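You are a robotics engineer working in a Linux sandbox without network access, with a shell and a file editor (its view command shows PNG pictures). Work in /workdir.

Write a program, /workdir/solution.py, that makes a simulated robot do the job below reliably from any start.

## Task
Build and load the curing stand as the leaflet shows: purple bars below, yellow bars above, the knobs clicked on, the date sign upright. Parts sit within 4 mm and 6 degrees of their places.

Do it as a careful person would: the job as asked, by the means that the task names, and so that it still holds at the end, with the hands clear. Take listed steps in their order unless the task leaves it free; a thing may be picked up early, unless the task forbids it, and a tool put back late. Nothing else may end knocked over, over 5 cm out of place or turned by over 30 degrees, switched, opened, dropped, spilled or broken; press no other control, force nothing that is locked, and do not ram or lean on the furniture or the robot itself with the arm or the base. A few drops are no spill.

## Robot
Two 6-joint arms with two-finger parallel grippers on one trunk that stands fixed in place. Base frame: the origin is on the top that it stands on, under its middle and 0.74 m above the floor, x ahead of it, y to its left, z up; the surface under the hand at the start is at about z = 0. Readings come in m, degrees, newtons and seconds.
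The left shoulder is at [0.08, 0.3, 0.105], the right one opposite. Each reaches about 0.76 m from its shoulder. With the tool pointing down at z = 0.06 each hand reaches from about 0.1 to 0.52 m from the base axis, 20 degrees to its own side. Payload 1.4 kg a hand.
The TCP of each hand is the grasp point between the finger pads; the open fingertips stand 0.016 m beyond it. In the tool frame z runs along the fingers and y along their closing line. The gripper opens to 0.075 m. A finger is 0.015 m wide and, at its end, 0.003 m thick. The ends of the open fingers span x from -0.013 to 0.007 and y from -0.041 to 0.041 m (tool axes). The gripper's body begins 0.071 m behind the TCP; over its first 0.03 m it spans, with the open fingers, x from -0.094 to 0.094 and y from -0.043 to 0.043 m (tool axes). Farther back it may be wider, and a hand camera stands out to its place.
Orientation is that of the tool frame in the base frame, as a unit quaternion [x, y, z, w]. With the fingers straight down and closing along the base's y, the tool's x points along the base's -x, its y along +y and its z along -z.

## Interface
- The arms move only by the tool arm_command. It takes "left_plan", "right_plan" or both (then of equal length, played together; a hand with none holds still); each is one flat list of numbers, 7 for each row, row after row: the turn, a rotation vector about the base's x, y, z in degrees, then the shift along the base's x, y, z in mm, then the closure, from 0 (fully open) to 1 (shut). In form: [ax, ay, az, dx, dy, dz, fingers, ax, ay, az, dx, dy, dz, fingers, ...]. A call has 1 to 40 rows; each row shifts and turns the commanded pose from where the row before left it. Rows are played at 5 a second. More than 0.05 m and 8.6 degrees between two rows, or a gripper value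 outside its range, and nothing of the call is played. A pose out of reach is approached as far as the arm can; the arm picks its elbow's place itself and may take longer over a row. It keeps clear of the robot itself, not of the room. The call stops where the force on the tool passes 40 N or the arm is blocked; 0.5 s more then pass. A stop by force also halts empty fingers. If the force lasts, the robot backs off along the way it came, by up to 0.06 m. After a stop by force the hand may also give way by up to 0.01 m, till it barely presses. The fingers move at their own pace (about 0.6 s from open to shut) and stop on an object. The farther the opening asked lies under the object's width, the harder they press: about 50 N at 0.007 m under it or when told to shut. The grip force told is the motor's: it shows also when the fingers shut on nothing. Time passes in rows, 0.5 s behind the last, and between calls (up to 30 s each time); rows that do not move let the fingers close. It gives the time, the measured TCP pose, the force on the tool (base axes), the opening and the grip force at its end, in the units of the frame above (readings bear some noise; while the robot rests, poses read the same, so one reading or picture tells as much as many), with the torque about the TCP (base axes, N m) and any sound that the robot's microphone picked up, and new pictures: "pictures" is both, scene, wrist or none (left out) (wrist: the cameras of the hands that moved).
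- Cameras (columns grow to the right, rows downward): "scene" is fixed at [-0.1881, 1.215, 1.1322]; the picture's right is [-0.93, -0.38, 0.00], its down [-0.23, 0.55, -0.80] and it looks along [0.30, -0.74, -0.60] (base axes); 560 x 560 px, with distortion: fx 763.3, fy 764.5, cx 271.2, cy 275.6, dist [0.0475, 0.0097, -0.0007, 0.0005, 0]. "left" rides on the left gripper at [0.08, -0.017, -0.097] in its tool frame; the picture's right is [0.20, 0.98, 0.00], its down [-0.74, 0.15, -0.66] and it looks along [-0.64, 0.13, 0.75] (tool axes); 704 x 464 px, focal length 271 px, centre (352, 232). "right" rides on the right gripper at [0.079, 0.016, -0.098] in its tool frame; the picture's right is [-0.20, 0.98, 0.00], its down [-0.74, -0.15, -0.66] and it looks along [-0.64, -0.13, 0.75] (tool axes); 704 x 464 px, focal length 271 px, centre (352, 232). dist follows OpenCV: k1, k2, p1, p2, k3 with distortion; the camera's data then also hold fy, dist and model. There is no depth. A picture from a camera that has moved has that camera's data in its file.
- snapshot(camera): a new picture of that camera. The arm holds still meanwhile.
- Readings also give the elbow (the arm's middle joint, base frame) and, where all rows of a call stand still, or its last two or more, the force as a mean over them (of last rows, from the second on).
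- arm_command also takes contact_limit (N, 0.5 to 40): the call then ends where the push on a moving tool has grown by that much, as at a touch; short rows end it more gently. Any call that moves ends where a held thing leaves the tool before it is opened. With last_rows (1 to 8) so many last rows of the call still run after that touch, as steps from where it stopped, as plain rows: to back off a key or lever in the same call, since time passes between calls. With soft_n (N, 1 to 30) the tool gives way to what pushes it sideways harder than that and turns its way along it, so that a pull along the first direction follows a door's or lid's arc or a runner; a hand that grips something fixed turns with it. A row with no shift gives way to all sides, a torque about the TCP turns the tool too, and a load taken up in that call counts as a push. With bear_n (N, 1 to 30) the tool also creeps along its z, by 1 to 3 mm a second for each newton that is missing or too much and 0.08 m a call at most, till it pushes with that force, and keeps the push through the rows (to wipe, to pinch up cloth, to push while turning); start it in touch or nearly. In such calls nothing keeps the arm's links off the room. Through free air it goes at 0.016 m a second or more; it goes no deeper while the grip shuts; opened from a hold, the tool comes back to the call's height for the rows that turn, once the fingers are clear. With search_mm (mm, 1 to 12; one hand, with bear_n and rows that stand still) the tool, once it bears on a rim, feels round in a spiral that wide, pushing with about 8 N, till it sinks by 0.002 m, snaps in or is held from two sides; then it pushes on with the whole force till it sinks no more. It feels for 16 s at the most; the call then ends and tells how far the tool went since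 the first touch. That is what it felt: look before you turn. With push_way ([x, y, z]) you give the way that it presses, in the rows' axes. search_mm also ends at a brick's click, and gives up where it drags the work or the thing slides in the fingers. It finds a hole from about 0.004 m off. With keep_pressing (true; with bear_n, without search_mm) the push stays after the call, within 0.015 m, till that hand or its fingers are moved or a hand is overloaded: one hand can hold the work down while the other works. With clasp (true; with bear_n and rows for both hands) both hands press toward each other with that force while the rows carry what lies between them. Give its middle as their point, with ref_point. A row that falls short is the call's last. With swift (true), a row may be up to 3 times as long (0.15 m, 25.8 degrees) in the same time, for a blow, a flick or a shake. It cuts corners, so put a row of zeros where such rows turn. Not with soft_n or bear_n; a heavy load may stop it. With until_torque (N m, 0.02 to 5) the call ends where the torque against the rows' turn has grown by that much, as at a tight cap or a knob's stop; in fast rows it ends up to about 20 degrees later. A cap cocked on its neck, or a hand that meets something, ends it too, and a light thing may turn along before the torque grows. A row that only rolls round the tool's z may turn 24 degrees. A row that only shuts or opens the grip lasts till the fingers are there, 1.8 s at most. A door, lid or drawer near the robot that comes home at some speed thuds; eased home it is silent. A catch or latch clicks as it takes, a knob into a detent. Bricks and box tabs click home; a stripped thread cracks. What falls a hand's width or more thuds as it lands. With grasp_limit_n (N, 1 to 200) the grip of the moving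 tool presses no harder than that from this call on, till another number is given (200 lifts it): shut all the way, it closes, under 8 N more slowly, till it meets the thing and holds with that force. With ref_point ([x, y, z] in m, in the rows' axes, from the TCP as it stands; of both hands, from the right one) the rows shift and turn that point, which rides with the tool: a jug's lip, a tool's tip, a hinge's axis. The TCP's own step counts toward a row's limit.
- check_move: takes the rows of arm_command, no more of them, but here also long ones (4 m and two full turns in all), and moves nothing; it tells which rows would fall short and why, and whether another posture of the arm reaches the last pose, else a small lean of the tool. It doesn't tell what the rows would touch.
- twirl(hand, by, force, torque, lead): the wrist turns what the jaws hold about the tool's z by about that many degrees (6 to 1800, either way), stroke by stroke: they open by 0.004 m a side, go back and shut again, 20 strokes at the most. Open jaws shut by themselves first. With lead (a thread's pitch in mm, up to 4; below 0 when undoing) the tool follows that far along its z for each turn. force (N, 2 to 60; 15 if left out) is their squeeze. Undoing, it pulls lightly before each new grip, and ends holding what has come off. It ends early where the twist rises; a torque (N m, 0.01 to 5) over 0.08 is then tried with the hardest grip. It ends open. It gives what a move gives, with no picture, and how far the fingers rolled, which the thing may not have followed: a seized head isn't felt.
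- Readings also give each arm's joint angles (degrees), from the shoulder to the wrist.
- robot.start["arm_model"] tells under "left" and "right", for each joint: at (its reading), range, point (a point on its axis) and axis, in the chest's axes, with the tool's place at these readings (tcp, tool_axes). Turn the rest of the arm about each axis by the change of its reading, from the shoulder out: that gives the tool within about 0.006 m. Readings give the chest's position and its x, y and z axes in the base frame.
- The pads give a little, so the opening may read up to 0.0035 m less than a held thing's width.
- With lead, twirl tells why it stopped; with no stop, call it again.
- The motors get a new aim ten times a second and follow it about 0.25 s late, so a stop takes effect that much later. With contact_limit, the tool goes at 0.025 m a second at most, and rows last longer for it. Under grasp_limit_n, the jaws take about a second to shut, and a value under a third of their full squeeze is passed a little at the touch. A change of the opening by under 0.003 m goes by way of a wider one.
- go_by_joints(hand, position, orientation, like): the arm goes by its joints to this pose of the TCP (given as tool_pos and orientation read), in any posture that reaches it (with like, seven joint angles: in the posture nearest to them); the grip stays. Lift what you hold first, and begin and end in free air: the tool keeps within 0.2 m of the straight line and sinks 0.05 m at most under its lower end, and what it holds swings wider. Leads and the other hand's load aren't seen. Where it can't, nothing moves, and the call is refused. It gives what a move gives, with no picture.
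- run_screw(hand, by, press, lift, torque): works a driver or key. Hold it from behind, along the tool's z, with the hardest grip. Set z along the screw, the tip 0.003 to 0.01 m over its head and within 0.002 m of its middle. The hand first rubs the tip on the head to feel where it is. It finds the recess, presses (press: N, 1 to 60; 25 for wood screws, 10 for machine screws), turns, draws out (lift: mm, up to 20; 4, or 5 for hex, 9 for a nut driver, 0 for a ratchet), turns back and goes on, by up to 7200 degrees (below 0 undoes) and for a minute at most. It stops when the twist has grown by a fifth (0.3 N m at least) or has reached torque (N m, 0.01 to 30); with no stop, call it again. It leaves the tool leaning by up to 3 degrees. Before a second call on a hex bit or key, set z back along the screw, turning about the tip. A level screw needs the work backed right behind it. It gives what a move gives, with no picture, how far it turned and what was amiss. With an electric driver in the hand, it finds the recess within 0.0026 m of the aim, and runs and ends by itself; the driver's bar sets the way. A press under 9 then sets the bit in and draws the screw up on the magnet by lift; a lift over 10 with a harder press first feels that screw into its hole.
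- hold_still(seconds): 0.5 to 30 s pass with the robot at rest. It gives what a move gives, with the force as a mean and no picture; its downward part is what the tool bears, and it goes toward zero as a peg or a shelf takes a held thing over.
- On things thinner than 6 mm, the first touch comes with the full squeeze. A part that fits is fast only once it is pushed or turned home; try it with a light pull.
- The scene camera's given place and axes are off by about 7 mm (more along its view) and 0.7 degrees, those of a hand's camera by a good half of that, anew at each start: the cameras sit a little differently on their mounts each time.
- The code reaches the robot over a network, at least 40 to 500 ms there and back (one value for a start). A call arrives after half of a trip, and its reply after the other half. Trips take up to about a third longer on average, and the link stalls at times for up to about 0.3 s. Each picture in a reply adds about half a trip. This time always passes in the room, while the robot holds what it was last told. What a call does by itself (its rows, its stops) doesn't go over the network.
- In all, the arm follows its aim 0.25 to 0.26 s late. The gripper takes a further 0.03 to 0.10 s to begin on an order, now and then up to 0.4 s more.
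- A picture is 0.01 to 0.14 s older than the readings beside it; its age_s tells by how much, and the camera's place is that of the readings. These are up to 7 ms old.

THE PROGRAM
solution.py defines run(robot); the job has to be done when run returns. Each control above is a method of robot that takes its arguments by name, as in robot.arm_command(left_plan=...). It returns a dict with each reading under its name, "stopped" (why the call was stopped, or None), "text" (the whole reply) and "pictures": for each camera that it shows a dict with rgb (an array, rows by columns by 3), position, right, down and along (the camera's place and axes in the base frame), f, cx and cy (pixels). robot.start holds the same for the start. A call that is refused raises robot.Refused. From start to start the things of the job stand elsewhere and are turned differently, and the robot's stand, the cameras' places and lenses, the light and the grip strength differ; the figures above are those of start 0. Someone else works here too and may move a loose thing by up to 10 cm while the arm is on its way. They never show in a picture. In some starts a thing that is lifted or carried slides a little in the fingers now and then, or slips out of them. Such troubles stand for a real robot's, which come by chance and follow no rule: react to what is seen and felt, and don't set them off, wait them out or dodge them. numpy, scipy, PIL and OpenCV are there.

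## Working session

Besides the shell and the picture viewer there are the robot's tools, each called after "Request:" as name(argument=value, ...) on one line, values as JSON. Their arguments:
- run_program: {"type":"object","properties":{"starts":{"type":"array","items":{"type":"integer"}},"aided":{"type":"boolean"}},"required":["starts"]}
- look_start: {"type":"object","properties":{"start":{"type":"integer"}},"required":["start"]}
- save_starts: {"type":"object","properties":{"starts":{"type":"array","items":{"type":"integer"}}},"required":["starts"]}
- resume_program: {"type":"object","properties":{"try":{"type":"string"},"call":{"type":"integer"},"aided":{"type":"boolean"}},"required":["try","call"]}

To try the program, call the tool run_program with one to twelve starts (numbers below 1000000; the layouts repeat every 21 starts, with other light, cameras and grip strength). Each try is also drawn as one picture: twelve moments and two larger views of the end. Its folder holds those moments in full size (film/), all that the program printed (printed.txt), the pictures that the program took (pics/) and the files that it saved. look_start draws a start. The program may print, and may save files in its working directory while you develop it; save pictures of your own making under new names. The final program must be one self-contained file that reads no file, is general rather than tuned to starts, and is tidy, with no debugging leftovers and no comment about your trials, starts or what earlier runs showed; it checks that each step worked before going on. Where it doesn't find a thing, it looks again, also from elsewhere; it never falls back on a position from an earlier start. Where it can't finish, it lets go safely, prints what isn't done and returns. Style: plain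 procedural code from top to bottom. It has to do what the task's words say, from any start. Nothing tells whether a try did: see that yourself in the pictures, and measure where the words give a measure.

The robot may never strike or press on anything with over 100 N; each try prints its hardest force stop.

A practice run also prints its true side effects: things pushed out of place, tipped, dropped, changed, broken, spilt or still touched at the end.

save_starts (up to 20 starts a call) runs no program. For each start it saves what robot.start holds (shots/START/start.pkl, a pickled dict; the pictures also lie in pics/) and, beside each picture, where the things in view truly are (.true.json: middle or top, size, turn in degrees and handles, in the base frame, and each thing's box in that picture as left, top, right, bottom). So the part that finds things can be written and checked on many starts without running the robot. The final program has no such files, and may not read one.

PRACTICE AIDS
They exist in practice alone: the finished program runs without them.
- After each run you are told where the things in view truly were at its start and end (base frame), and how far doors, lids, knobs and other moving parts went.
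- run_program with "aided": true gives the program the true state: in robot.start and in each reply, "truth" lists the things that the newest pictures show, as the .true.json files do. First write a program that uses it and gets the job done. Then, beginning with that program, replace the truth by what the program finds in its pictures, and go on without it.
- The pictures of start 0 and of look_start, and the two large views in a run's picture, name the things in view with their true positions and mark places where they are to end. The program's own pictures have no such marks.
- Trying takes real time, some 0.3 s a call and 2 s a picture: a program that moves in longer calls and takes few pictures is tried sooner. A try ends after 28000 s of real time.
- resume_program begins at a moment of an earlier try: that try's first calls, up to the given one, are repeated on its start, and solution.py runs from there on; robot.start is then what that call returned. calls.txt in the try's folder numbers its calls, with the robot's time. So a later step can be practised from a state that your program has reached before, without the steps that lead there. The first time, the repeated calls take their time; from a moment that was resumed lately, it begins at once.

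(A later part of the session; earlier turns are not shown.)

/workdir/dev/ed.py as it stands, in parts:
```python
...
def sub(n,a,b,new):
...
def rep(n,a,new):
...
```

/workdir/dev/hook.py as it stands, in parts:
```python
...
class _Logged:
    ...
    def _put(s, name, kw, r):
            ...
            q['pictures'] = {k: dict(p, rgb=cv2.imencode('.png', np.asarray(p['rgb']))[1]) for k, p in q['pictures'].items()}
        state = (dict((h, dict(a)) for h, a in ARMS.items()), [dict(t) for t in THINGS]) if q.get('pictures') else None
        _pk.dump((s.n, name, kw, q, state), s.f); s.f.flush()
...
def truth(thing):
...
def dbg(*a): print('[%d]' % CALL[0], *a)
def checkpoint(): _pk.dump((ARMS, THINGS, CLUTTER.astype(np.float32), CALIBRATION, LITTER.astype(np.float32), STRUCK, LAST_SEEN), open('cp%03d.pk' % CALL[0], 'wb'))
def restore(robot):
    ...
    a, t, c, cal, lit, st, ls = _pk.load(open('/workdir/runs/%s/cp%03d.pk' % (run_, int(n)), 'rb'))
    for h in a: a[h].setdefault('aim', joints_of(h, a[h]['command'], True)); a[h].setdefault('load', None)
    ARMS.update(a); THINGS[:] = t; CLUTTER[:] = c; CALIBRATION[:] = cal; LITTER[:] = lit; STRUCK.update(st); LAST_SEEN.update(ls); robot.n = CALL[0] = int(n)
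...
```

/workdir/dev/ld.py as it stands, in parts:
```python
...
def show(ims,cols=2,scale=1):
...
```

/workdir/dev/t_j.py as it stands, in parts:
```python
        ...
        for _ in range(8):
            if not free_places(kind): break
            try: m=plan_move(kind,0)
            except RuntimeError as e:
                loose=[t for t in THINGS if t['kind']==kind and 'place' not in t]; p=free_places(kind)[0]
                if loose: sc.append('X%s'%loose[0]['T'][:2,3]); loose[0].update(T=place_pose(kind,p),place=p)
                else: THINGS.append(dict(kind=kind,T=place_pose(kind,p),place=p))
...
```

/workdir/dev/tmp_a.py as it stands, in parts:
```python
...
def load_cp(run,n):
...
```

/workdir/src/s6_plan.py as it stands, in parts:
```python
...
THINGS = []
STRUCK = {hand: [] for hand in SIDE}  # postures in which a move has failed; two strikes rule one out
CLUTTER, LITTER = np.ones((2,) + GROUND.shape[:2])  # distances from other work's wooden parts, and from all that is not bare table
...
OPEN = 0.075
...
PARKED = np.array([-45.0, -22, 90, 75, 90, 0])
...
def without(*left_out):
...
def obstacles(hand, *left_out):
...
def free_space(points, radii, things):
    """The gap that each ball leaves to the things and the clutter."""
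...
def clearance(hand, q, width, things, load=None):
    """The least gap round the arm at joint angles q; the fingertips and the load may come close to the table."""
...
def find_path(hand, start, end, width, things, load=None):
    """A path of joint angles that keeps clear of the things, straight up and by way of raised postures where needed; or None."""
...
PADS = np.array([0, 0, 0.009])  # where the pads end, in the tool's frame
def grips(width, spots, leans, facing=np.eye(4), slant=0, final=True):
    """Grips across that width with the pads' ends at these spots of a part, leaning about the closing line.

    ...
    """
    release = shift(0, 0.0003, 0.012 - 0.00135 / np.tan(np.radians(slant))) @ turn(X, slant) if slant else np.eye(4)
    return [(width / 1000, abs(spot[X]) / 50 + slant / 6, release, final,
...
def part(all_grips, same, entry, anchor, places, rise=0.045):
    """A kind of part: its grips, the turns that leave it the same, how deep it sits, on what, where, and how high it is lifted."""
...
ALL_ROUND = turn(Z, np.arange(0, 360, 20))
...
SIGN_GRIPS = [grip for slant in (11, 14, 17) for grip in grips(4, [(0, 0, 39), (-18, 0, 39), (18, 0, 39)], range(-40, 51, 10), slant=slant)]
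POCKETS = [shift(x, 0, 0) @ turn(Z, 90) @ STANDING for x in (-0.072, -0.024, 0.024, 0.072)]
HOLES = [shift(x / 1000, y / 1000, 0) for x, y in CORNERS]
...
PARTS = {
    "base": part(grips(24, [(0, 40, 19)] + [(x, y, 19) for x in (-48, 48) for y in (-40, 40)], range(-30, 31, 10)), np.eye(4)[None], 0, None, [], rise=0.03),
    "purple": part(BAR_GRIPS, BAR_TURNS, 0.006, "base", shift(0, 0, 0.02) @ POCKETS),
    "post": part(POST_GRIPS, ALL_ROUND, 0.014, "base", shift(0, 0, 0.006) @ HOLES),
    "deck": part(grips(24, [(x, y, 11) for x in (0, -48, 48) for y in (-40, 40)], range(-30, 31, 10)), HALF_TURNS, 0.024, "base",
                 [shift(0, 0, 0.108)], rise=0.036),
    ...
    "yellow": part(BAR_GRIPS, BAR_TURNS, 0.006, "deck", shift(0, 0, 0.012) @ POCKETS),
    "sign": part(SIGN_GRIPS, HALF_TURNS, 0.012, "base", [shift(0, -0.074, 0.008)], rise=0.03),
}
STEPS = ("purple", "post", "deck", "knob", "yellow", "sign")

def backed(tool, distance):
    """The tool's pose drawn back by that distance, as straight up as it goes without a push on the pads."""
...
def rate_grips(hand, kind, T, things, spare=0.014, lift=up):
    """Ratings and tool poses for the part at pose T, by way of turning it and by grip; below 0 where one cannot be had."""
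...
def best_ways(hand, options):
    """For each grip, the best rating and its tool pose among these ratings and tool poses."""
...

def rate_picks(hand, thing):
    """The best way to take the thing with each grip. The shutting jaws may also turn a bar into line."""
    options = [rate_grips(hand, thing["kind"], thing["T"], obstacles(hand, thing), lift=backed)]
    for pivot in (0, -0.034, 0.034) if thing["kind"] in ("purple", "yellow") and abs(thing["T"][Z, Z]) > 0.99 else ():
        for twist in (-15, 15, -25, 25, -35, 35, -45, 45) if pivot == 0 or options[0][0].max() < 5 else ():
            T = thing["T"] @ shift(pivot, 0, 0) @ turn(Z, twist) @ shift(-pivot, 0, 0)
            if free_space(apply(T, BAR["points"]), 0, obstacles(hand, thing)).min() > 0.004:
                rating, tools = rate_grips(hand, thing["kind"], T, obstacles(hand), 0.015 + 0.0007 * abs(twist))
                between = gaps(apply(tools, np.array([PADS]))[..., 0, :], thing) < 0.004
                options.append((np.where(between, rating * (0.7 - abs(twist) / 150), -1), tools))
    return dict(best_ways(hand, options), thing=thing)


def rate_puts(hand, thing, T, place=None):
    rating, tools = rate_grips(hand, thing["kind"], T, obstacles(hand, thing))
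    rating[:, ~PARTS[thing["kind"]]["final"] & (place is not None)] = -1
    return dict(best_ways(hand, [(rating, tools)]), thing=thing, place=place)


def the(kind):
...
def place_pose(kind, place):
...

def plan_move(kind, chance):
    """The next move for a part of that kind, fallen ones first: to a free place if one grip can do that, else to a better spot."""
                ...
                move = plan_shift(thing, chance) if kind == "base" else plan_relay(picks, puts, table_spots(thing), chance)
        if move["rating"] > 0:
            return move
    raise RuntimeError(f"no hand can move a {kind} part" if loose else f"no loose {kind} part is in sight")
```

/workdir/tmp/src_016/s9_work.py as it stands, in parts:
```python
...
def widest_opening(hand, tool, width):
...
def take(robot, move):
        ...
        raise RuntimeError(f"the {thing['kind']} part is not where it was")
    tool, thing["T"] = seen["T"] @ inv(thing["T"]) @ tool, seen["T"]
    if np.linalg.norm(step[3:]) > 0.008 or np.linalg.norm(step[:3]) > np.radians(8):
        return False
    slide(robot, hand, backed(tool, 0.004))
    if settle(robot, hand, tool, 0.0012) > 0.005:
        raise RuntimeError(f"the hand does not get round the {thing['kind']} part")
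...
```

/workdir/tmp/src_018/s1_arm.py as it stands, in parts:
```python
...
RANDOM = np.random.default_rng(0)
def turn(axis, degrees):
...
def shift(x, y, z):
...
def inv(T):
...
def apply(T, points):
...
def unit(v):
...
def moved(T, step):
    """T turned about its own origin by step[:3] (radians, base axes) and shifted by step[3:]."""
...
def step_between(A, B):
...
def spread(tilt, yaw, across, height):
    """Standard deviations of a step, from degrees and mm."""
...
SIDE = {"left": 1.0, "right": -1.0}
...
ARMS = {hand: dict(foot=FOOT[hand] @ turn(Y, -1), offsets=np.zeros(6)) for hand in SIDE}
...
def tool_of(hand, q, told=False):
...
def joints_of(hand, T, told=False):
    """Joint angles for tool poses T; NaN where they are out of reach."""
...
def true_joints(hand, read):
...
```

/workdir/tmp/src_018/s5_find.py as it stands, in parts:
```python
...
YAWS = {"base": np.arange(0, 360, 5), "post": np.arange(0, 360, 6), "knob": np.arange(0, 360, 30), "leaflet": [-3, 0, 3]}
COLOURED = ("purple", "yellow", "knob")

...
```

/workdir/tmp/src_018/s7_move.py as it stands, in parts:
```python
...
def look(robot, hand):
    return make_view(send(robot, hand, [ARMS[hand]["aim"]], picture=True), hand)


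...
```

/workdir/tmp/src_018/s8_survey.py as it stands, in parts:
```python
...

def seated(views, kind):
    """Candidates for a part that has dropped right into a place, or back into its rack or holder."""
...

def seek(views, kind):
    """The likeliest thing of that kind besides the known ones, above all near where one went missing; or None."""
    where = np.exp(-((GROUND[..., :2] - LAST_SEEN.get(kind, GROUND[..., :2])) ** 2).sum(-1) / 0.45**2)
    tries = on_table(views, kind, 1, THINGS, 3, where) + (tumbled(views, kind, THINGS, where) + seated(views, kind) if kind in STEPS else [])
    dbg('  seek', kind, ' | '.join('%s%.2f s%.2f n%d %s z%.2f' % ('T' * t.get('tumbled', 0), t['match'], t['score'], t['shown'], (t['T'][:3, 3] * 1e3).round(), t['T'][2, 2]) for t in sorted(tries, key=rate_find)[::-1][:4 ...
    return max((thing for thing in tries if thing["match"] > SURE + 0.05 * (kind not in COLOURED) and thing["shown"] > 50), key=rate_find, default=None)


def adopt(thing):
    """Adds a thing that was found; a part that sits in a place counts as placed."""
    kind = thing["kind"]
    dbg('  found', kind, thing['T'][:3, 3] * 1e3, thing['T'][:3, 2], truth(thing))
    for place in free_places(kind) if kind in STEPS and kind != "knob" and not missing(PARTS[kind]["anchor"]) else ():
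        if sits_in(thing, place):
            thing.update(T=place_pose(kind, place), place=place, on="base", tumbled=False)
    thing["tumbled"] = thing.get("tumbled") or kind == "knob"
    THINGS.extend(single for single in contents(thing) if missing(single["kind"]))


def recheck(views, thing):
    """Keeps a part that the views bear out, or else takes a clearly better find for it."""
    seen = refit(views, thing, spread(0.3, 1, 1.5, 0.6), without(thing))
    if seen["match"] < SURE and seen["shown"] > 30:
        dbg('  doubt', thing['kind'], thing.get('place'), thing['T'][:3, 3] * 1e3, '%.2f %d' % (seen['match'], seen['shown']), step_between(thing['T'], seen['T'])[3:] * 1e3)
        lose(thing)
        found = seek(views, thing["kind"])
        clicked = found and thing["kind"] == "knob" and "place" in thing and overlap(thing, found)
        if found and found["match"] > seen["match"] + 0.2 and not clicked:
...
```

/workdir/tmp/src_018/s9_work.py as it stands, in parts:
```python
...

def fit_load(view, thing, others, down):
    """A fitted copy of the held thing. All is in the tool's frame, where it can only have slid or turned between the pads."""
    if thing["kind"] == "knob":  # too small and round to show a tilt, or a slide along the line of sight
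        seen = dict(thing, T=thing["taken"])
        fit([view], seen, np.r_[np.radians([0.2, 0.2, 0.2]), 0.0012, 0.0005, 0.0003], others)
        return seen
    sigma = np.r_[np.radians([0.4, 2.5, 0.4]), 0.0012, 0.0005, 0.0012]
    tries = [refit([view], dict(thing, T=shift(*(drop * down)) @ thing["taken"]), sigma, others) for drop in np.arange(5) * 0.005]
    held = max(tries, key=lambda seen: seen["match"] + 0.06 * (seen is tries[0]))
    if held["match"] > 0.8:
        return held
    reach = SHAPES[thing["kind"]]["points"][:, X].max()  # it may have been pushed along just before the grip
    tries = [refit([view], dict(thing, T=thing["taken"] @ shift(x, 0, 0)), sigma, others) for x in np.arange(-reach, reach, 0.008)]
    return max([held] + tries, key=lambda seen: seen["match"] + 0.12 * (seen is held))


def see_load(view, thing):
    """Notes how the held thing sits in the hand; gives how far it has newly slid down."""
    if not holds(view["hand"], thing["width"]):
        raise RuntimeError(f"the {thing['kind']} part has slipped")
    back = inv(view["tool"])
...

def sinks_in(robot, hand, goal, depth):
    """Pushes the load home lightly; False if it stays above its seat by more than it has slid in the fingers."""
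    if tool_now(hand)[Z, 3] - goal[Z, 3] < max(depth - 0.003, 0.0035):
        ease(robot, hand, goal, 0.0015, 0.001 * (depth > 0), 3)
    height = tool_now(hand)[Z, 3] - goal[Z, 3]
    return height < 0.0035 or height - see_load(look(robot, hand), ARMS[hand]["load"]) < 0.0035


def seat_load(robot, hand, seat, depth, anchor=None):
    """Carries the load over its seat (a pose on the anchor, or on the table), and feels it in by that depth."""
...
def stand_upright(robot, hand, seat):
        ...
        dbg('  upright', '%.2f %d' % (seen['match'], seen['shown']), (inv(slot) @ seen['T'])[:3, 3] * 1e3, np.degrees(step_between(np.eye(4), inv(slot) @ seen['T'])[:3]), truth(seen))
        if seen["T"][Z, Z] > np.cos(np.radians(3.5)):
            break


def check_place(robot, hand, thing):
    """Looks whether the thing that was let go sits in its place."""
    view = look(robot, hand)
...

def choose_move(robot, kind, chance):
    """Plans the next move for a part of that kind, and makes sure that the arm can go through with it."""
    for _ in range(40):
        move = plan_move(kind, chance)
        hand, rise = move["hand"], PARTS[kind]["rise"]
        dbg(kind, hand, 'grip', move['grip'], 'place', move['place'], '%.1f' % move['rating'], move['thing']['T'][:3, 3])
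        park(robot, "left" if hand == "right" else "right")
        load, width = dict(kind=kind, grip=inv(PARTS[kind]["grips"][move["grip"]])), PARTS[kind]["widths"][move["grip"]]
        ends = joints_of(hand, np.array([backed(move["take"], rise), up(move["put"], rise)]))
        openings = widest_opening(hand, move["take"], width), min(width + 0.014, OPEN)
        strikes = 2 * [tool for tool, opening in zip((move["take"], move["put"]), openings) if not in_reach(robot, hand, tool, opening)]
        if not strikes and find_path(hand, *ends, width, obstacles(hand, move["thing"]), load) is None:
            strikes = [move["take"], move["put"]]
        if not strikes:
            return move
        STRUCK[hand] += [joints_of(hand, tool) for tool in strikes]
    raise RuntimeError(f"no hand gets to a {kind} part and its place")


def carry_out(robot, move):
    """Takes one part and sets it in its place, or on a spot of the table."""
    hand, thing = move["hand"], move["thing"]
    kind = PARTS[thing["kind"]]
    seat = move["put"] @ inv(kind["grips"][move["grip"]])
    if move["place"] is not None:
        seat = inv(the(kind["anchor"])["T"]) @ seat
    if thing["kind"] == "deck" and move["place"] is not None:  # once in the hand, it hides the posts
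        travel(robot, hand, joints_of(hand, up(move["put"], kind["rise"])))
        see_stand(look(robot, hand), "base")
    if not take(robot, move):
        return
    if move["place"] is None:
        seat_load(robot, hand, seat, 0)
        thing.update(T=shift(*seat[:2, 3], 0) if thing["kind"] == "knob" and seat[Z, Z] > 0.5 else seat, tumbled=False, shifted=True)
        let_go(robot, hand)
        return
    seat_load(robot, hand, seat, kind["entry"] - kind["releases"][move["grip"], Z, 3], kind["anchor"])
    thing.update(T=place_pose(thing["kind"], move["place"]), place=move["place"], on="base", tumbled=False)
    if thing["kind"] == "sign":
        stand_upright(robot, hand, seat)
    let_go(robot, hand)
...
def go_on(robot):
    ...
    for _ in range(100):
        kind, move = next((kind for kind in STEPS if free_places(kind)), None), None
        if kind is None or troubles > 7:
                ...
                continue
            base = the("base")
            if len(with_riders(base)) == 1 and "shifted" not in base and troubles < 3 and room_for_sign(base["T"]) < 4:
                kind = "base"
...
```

View /workdir/tmp/m.png

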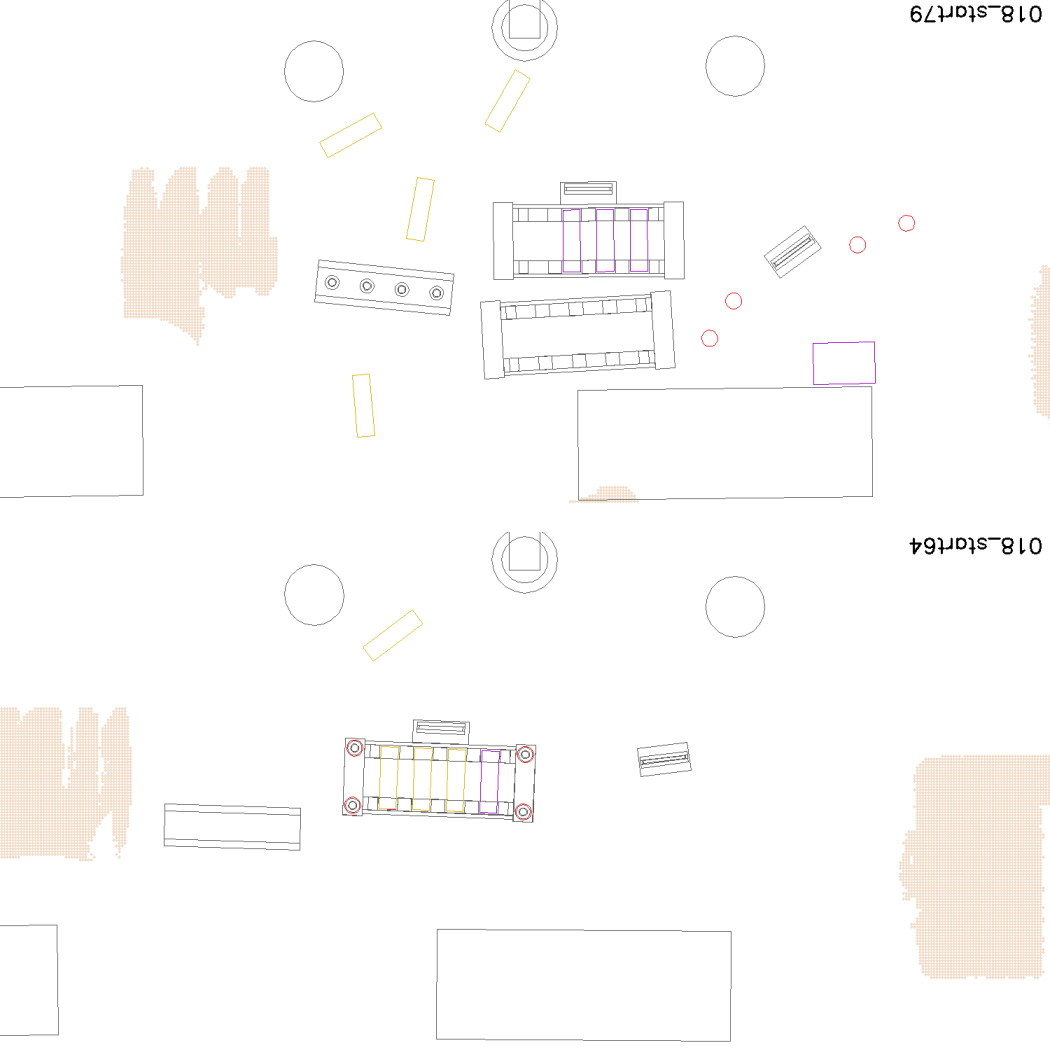

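```bash
cd /workdir/dev; cat > e19.py <<'E'
from ed import *
# --- in-hand fit
sub(9,'def fit_load(','def see_load(','''def fit_load(view, thing, others, down):
    """A fitted copy of the held thing. All is in the tool's frame, where it can only have slid or turned between the pads."""
    kind, held = thing["kind"], dict(thing, T=thing["taken"])
    sigma = np.r_[np.radians([0.4, 2.5, 0.4]), 0.0012, 0.0005, 0.0012]
    fit([view], held, sigma * ([0.5, 0.08, 0.5, 1, 1, 0.25] if kind == "knob" else 1), others)
    if kind in ("knob", "sign"):  # they are held so near their top that a slide would lose them
        return held
    steps = list(np.outer([0.005, 0.01, 0.015], down))
    if held["match"] < 0.8 and kind in BARS:  # it may have been pushed along just before the grip
        steps += list(np.outer(np.arange(-0.04, 0.041, 0.005), thing["taken"][:3, X]))
    best, best_score = held, held["match"]
    for step in steps:
        seen = dict(thing, T=shift(*step) @ thing["taken"])
        match = fit([view], seen, sigma, others) * min(1, seen["shown"] / (held["shown"] + 1))
        if (score := match - 0.03 - min(8 * np.linalg.norm(step), 0.12)) > best_score:
            best, best_score = seen, score
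    return best


''')
sub(9,'def sinks_in(','def seat_load(','''def sinks_in(robot, hand, goal, depth):
    """Pushes the load home lightly; False if it stays above its seat by more than it has slid in the fingers."""
    if tool_now(hand)[Z, 3] - goal[Z, 3] < max(depth - 0.002, 0.0035):
        ease(robot, hand, goal, 0.0015, 0.001 * (depth > 0), 3)
    height = tool_now(hand)[Z, 3] - goal[Z, 3]
    return height < (0.0035 if depth else 0.012) or height - see_load(look(robot, hand), ARMS[hand]["load"]) < 0.0035


''')
rep(6,'0.012 - 0.00135 / np.tan','0.0105 - 0.00135 / np.tan')
rep(5,'COLOURED = ("purple", "yellow", "knob")','BARS = ("purple", "yellow")\nCOLOURED = (*BARS, "knob")')
rep(9,'''        if seen["T"][Z, Z] > np.cos(np.radians(3.5)):
''','''        if abs(seen["T"][Z, Y]) < np.sin(np.radians(3.5)):
''')
# --- picks
sub(6,'def rate_picks(','def rate_puts(','''def rate_picks(hand, thing):
    """The best way to take the thing with each grip. The shutting jaws may also turn a bar into line, or tilt the sign."""
    kind, turns = thing["kind"], []
    options = [rate_grips(hand, kind, thing["T"], obstacles(hand, thing), lift=backed)]
    if kind == "sign" and "on" not in thing:
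        turns = [([0, 0, 0.022], X, angle) for angle in (9, 14, 19)]
    elif kind in BARS and abs(thing["T"][Z, Z]) > 0.99:
        turns = [([0, 0, 0], Z, angle) for angle in (15, 25, 35, 45)]
        turns += [([x, 0, 0], Z, angle) for x in (-0.034, 0.034) for angle in (15, 25) if options[0][0].max() < 5]
    for pivot, axis, angle in turns:
        for T in thing["T"] @ shift(*pivot) @ turn(axis, np.array([-angle, angle])) @ inv(shift(*pivot)):
            if kind == "sign" or free_space(apply(T, BAR["points"]), 0, obstacles(hand, thing)).min() > 0.004:
                rating, tools = rate_grips(hand, kind, T, obstacles(hand), 0.015 + 0.0007 * angle * (kind in BARS))
                between = gaps(apply(tools, np.array([PADS]))[..., 0, :], thing) < 0.004
                options.append((np.where(between, rating * (0.7 - angle / 150), -1), tools))
    return dict(best_ways(hand, options), thing=thing)


''')
rep(6,'''POCKETS = [''','''NUDGES = [grip for side in (0, -20, 20) for grip in grips(0, [(0, 0, 0)], range(-45, 46, 15), turn(X, side))]
POCKETS = [''')
rep(6,'''[shift(0, -0.074, 0.008)], rise=0.03),
''','''[shift(0, -0.074, 0.008)], rise=0.03),
    "nudge": part(NUDGES, ALL_ROUND, 0, None, []),
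''')
rep(6,'''def plan_move(kind, chance):''','''def plan_nudge(thing, chance):
    """A push with the shut fingers that takes a part, which no hand can carry off, to where it is easier to grip."""
    kind, T, moves = thing["kind"], thing["T"], [dict(rating=0)]
    points = apply(T, SHAPES[kind]["points"])
    level = unit(T[:3, np.abs(T[Z, :3]).argmin()] * [1, 1, 0])
    for way in turn(Z, np.arange(0, 360, 45))[:, :3, :3] @ level if points[:, Z].min() < 0.005 else ():
        line = np.r_[points[:, :2].mean(0), 0.014] - np.outer(np.arange(0, 0.08, 0.001), way)
        start = shift(*line[np.argmax(gaps(line, thing) > 0.009)])
        befores = [rate_grips(hand, "nudge", start, obstacles(hand), 0) for hand in SIDE]
        for length in (0.03, 0.06):
            if max(before.max() for before, _ in befores) < 0 or free_space(points + length * way, 0, without(thing)).min() < 0.003:
                break
            gain = max(rate_grips(hand, kind, shift(*length * way) @ T, obstacles(hand, thing))[0].max() for hand in SIDE)
            for hand, (before, takes) in zip(SIDE, befores):
                after, puts = rate_grips(hand, "nudge", shift(*(length + 0.008) * way) @ start, obstacles(hand, thing), 0)
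                rating = (np.minimum(before, after) > 0) * (before + 2 * gain + 3 - 30 * length + RANDOM.uniform(0, chance, before.shape))
                k = np.unravel_index(rating.argmax(), rating.shape)
                moves.append(dict(rating=rating[k], hand=hand, thing=thing, place=None, grip=k[1], take=takes[k], put=puts[k], nudge=True))
    return max(moves, key=lambda move: move["rating"])


def plan_move(kind, chance):''')
rep(6,'''        if move["rating"] > 0:
            return move
    raise''','''        for thing in group if kind in STEPS else ():
            move = move if move["rating"] > 0 else plan_nudge(thing, chance)
        if move["rating"] > 0:
            return move
    raise''')
# --- finding again
sub(8,'def seek(','def recheck(','''def seek(views, kind):
    """The likeliest thing of that kind besides the known ones, above all near where one went missing; or None."""
    where = np.exp(-((GROUND[..., :2] - LAST_SEEN.get(kind, GROUND[..., :2])) ** 2).sum(-1) / 0.45**2)
    tries = on_table(views, kind, 1, THINGS, 3, where) if kind != "sign" else []
    tries += tumbled(views, kind, THINGS, where) + seated(views, kind) if kind in STEPS else []
    dbg('  seek', kind, ' | '.join('%s%.2f s%.2f n%d %s z%.2f' % ('T' * t.get('tumbled', 0), t['match'], t['score'], t['shown'], (t['T'][:3, 3] * 1e3).round(), t['T'][2, 2]) for t in sorted(tries, key=rate_find)[::-1][:4]))
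    best = max((thing for thing in tries if thing["shown"] > 50 and not behind_leaflet(thing)), key=rate_find, default=None)
    return best if best and best["match"] > {"sign": 0.45}.get(kind, SURE + 0.05 * (kind not in COLOURED)) else None


def note_place(thing):
    """Counts a loose part that sits in a place as placed; a knob may sit there without having clicked on."""
    kind = thing["kind"]
    for place in free_places(kind) if kind in STEPS and kind != "knob" and not missing(PARTS[kind]["anchor"]) else ():
        if sits_in(thing, place):
            thing.update(T=place_pose(kind, place), place=place, on="base", tumbled=False)


def adopt(thing):
    """Adds a thing that was found."""
    dbg('  found', thing["kind"], thing['T'][:3, 3] * 1e3, thing['T'][:3, 2], truth(thing))
    note_place(thing)
    thing["tumbled"] = thing.get("tumbled") or thing["kind"] == "knob"
    THINGS.extend(single for single in contents(thing) if missing(single["kind"]))


''')
rep(8,'''def seated(views, kind):''','''def behind_leaflet(thing):
    middle = thing["T"] @ np.r_[SHAPES[thing["kind"]]["middles"].mean(0), 1]
    spots = [inv(leaflet["T"]) @ middle for leaflet in THINGS if leaflet["kind"] == "leaflet"]
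    return any(spot[X] > -0.004 and abs(spot[Y]) < 0.21 for spot in spots)


def seated(views, kind):''')
rep(8,'''    if seen["match"] < SURE and seen["shown"] > 30:
        dbg(''','''    if seen["match"] < (0.35 if thing["kind"] == "sign" else SURE) and seen["shown"] > 30:
        dbg(''')
rep(8,'''        thing["T"] = seen["T"]


def look_again''','''        thing["T"] = seen["T"]
        note_place(thing)


def look_again''')
# --- checks
sub(9,'def check_place(','def choose_move(','''def check_place(view, thing):
    """Takes a placed part for loose again if the view shows it out of its place."""
    see_stand(view, "deck" if thing["kind"] == "deck" else PARTS[thing["kind"]]["anchor"])
    seen = refit([view], thing, spread(2, 1.5, 1.5, 1.5), without(thing))
    dbg('  check', '%.2f %d' % (seen['match'], seen['shown']), step_between(thing['T'], seen['T'])[3:] * 1e3, np.degrees(step_between(thing['T'], seen['T'])[:3]), 'doubt', seen['doubt'][3:] * 1e3, truth(thing))
    wrong = seen["shown"] > 15 and (seen["match"] < 0.4 or not sits_in(seen, thing["place"]))
    if wrong and thing["kind"] != "knob" and thing.get("faults", 0) < 3:
        del thing["place"], thing["on"]
        thing.update(T=seen["T"], tumbled=True, faults=thing.get("faults", 0) + 1)
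        raise RuntimeError(f"the {thing['kind']} part is not in its place")


def unchecked(kind):
    """The placed bars or sign that have only been seen from above, from where a wrong height does not show."""
    return [thing for thing in THINGS if thing["kind"] == kind and kind in (*BARS, "sign") and "place" in thing and "checked" not in thing]


def side_view(things):
    """The hand and the joint angles from which the heights of these things show best."""
    yaw, pitch, roll, distance = RANDOM.uniform([0, 105, 0, 0.15], [360, 150, 360, 0.28], (4000, 4)).T
    middle = np.mean([thing["T"][:3, 3] for thing in things], 0)
    cameras = shift(*middle) @ turn(Z, yaw) @ turn(Y, pitch) @ turn(Z, roll) @ shift(0, 0, -distance)
    options = []
    for hand, arm in ARMS.items():
        postures = joints_of(hand, cameras @ inv(arm["mount"]))
        postures = np.vstack([postures[room(hand, postures) > 10][:150], true_joints(hand, PARKED)])
        for q in postures[clearance(hand, postures, 0, obstacles(hand)) > 0.03][:15]:
            view = dict(arm["view"], read=read_joints(hand, q), width=0)
            place_view(view)
            rows = [np.vstack([edges["J"] for _, edges in edges_in([view], thing, THINGS)] + [np.diag(1 / spread(9, 9, 9, 9))]) for thing in things]
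            options.append((sum(np.linalg.inv(J.T @ J)[5, 5] ** 0.5 for J in rows), hand, q))
    return min(options, key=lambda option: option[0])[1:]


def inspect(robot, things):
    """Looks at placed parts from the side."""
    hand, q = side_view(things)
    park(robot, "left" if hand == "right" else "right")
    travel(robot, hand, q, 0)
    view = look(robot, hand)
    for thing in things:
        check_place(view, thing)
        thing["checked"] = True


''')
rep(7,'''    return make_view(send(robot, hand, [ARMS[hand]["aim"]], picture=True), hand)
''','''    ARMS[hand]["view"] = make_view(send(robot, hand, [ARMS[hand]["aim"]], picture=True), hand)
    return ARMS[hand]["view"]
''')
rep(9,'''    check_place(robot, hand, thing)
''','''    check_place(look(robot, hand), thing)
''')
sub(9,'def choose_move(','def carry_out(','''def choose_move(robot, kind, chance):
    """Plans the next move for a part of that kind, and makes sure that the arm can go through with it."""
    for _ in range(40):
        move = plan_move(kind, chance)
        hand, way = move["hand"], PARTS["nudge" if "nudge" in move else kind]
        dbg(kind, hand, 'grip', move['grip'], 'place', move['place'], '%.1f' % move['rating'], move['thing']['T'][:3, 3], 'NUDGE' * ('nudge' in move))
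        park(robot, "left" if hand == "right" else "right")
        width, load, openings = 0, None, (0, 0)
        if "nudge" not in move:
            width, load = way["widths"][move["grip"]], dict(kind=kind, grip=inv(way["grips"][move["grip"]]))
            openings = widest_opening(hand, move["take"], width), min(width + 0.014, OPEN)
        ends = joints_of(hand, np.array([backed(move["take"], way["rise"]), up(move["put"], way["rise"])]))
        strikes = 2 * [tool for tool, opening in zip((move["take"], move["put"]), openings) if not in_reach(robot, hand, tool, opening)]
        if load and not strikes and find_path(hand, *ends, width, obstacles(hand, move["thing"]), load) is None:
            strikes = [move["take"], move["put"]]
        if not strikes:
            return move
        STRUCK[hand] += [joints_of(hand, tool) for tool in strikes]
    raise RuntimeError(f"no hand gets to a {kind} part and its place")


def nudge(robot, move):
    """Pushes a part along the table with the shut fingers; it then has to be found anew."""
    hand, thing, rise = move["hand"], move["thing"], PARTS["nudge"]["rise"]
    travel(robot, hand, joints_of(hand, up(move["take"], rise)), 0)
    seen = see_target(look(robot, hand), thing)
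    step = step_between(thing["T"], seen["T"])[3:] * [1, 1, 0]
    dbg('  nudge', '%.2f %d' % (seen['match'], seen['shown']), step * 1e3, (move['put'] - move['take'])[:3, 3] * 1e3, truth(seen))
    if seen["match"] > SURE - 0.1 or seen["shown"] < 15:
        start, end = shift(*step) @ move["take"], shift(*step) @ move["put"]
        slide(robot, hand, up(start, 0.015))
        settle(robot, hand, up(start, 0.012))
        ease(robot, hand, start)
        ease(robot, hand, end, 0.003)
        slide(robot, hand, up(moved(end, 0.2 * step_between(end, start)), rise))
    lose(thing)


''')
rep(9,'''    thing.update(T=place_pose(thing["kind"], move["place"]), place=move["place"], on="base", tumbled=False)
''','''    thing.update(T=place_pose(thing["kind"], move["place"]), place=move["place"], on="base", tumbled=False)
    thing.pop("checked", None)
''')
rep(9,'''if free_places(kind)), None), None''','''if free_places(kind) or unchecked(kind)), None), None''')
rep(9,'''            base = the("base")
            if len(''','''            if not free_places(kind):
                inspect(robot, unchecked(kind))
                continue
            base = the("base")
            if len(''')
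rep(9,'''            carry_out(robot, move)
            troubles = 0''','''            in_doubt = "nudge" in move
            (nudge if in_doubt else carry_out)(robot, move)
            troubles = 0''')
s=open('hook.py').read()
s=s.replace("state = (dict((h, dict(a)) for h, a in ARMS.items())","state = (dict((h, {k: v for k, v in a.items() if k != 'view'}) for h, a in ARMS.items())")
s=s.replace("_pk.dump((ARMS, THINGS, CLUTTER","_pk.dump(({h: {k: v for k, v in a.items() if k != 'view'} for h, a in ARMS.items()}, THINGS, CLUTTER")
s=s.replace("a[h].setdefault('load', None)","a[h].setdefault('load', None); a[h]['view'] = dict(hand=h, f=271., centre=np.array([351.5, 231.5]), open=np.ones((464, 704), bool))")
open('hook.py','w').write(s)
E
python e19.py; python build.py; python lint.py; export OMP_NUM_THREADS=1 OPENBLAS_NUM_THREADS=1; cat > t_y.py <<'E'
from t_x import *
import s9_work as W
from s9_work import *
def cp(run,n):
    load_cp(run,n)
    for h in ARMS: ARMS[h]['view']=dict(hand=h, f=271., centre=np.array([351.5, 231.5]), open=np.ones((464, 704), bool))
if __name__=='__main__':
  for run,n,kind in (('018_start79',187,'purple'),('018_start64',546,'yellow')):
    cp(run,n); t=time.time(); m=plan_move(kind,0); print(run,{k:m[k] for k in m if k not in('thing','take','put')},m['take'][:3].round(3),m['put'][:3,3],time.time()-t)
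    th=m['thing']; t=time.time(); m=plan_nudge(th,0); print({k:m[k] for k in m if k not in('thing','take','put')},m['take'][:3].round(3),m['put'][:3,3],time.time()-t)
  for r in ('018_start66','018_start74','018_start77','018_start82','018_start76'):
    n=max(int(f.split('cp')[-1][:-3]) for f in glob.glob('/workdir/runs/%s/cp*'%r)); cp(r,n)
    for kind in ('yellow','sign'):
        t=time.time(); h,q=side_view(unchecked(kind)); C=inv(the('base')['T'])@tool_of(h,q)@ARMS[h]['mount']; print(r,n,kind,h,q.round(),C[:3,3],C[:3,2],'%.1fs'%(time.time()-t))
E
python t_y.py
```

```text
1910 lines
unused globals ['_os']
long lines [(675, 144), (931, 157), (1290, 141), (1327, 141), (1666, 145), (1712, 148), (1877, 155), (1897, 233), (1901, 208), (1902, 157)]
018_start79 {'rating': np.float64(23.01166631708892), 'hand': 'left', 'place': None, 'grip': np.int64(4), 'nudge': True} [[-0.97  0.    0.26  0.48]
 [ 0.    1.    0.    0.4 ]
 [-0.26  0.   -0.97  0.02]] [0.48 0.47 0.02] 1.1895575523376465
{'rating': np.float64(23.01166631708892), 'hand': 'left', 'place': None, 'grip': np.int64(4), 'nudge': True} [[-0.97  0.    0.26  0.48]
 [ 0.    1.    0.    0.4 ]
 [-0.26  0.   -0.97  0.02]] [0.48 0.47 0.02] 1.07480788230896
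018_start64 {'rating': np.float64(19.245548635997267), 'hand': 'right', 'place': None, 'grip': np.int64(10), 'nudge': True} [[-0.94 -0.32  0.12  0.07]
 [-0.34  0.88 -0.32 -0.14]
 [-0.   -0.34 -0.94  0.02]] [ 0.12 -0.2   0.02] 4.559252977371216
{'rating': np.float64(19.245548635997267), 'hand': 'right', 'place': None, 'grip': np.int64(10), 'nudge': True} [[-0.94 -0.32  0.12  0.07]
 [-0.34  0.88 -0.32 -0.14]
 [-0.   -0.34 -0.94  0.02]] [ 0.12 -0.2   0.02] 3.486114740371704
018_start66 721 yellow left [ 10. -22. 128.  73.  15.  81.] [-0.15 -0.    0.37] [ 0.55  0.02 -0.83] 0.3s
018_start66 721 sign left [100. -48. 154.  40. 102.  76.] [-0.09 -0.28  0.13] [ 0.36  0.81 -0.47] 0.1s
018_start74 802 yellow right [74. 29. 70. 31. 78. 46.] [ 0.24 -0.11  0.22] [-0.87  0.42 -0.26] 0.1s
018_start74 802 sign left [-45. -22.  90.  73.  91.   2.] [ 0.01 -0.09  0.31] [-0.91  0.37 -0.18] 0.1s
018_start77 663 yellow left [ 57.   4.  88.  66. 101.  27.] [-0.06 -0.2   0.24] [ 0.26  0.87 -0.41] 0.3s
018_start77 663 sign left [ 79.   3. 133.  26. 129. -40.] [-0.15 -0.16  0.13] [ 0.71  0.42 -0.57] 0.1s
018_start82 643 yellow right [43. 48. 46. 46. 16. 98.] [0.17 0.03 0.35] [-0.64 -0.12 -0.76] 0.3s
018_start82 643 sign left [-46. -21.  90.  77.  86.  -1.] [-0.1  -0.15  0.31] [-0.73  0.63 -0.26] 0.1s
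018_start76 569 yellow left [ 68. -44. 157.  -0. 122. -91.] [0.26 0.06 0.22] [-0.94 -0.23 -0.26] 0.3s
018_start76 569 sign left [-45. -21.  90.  74.  89.   2.] [0.4  0.15 0.31] [ 0.8  -0.57 -0.19] 0.2s
```

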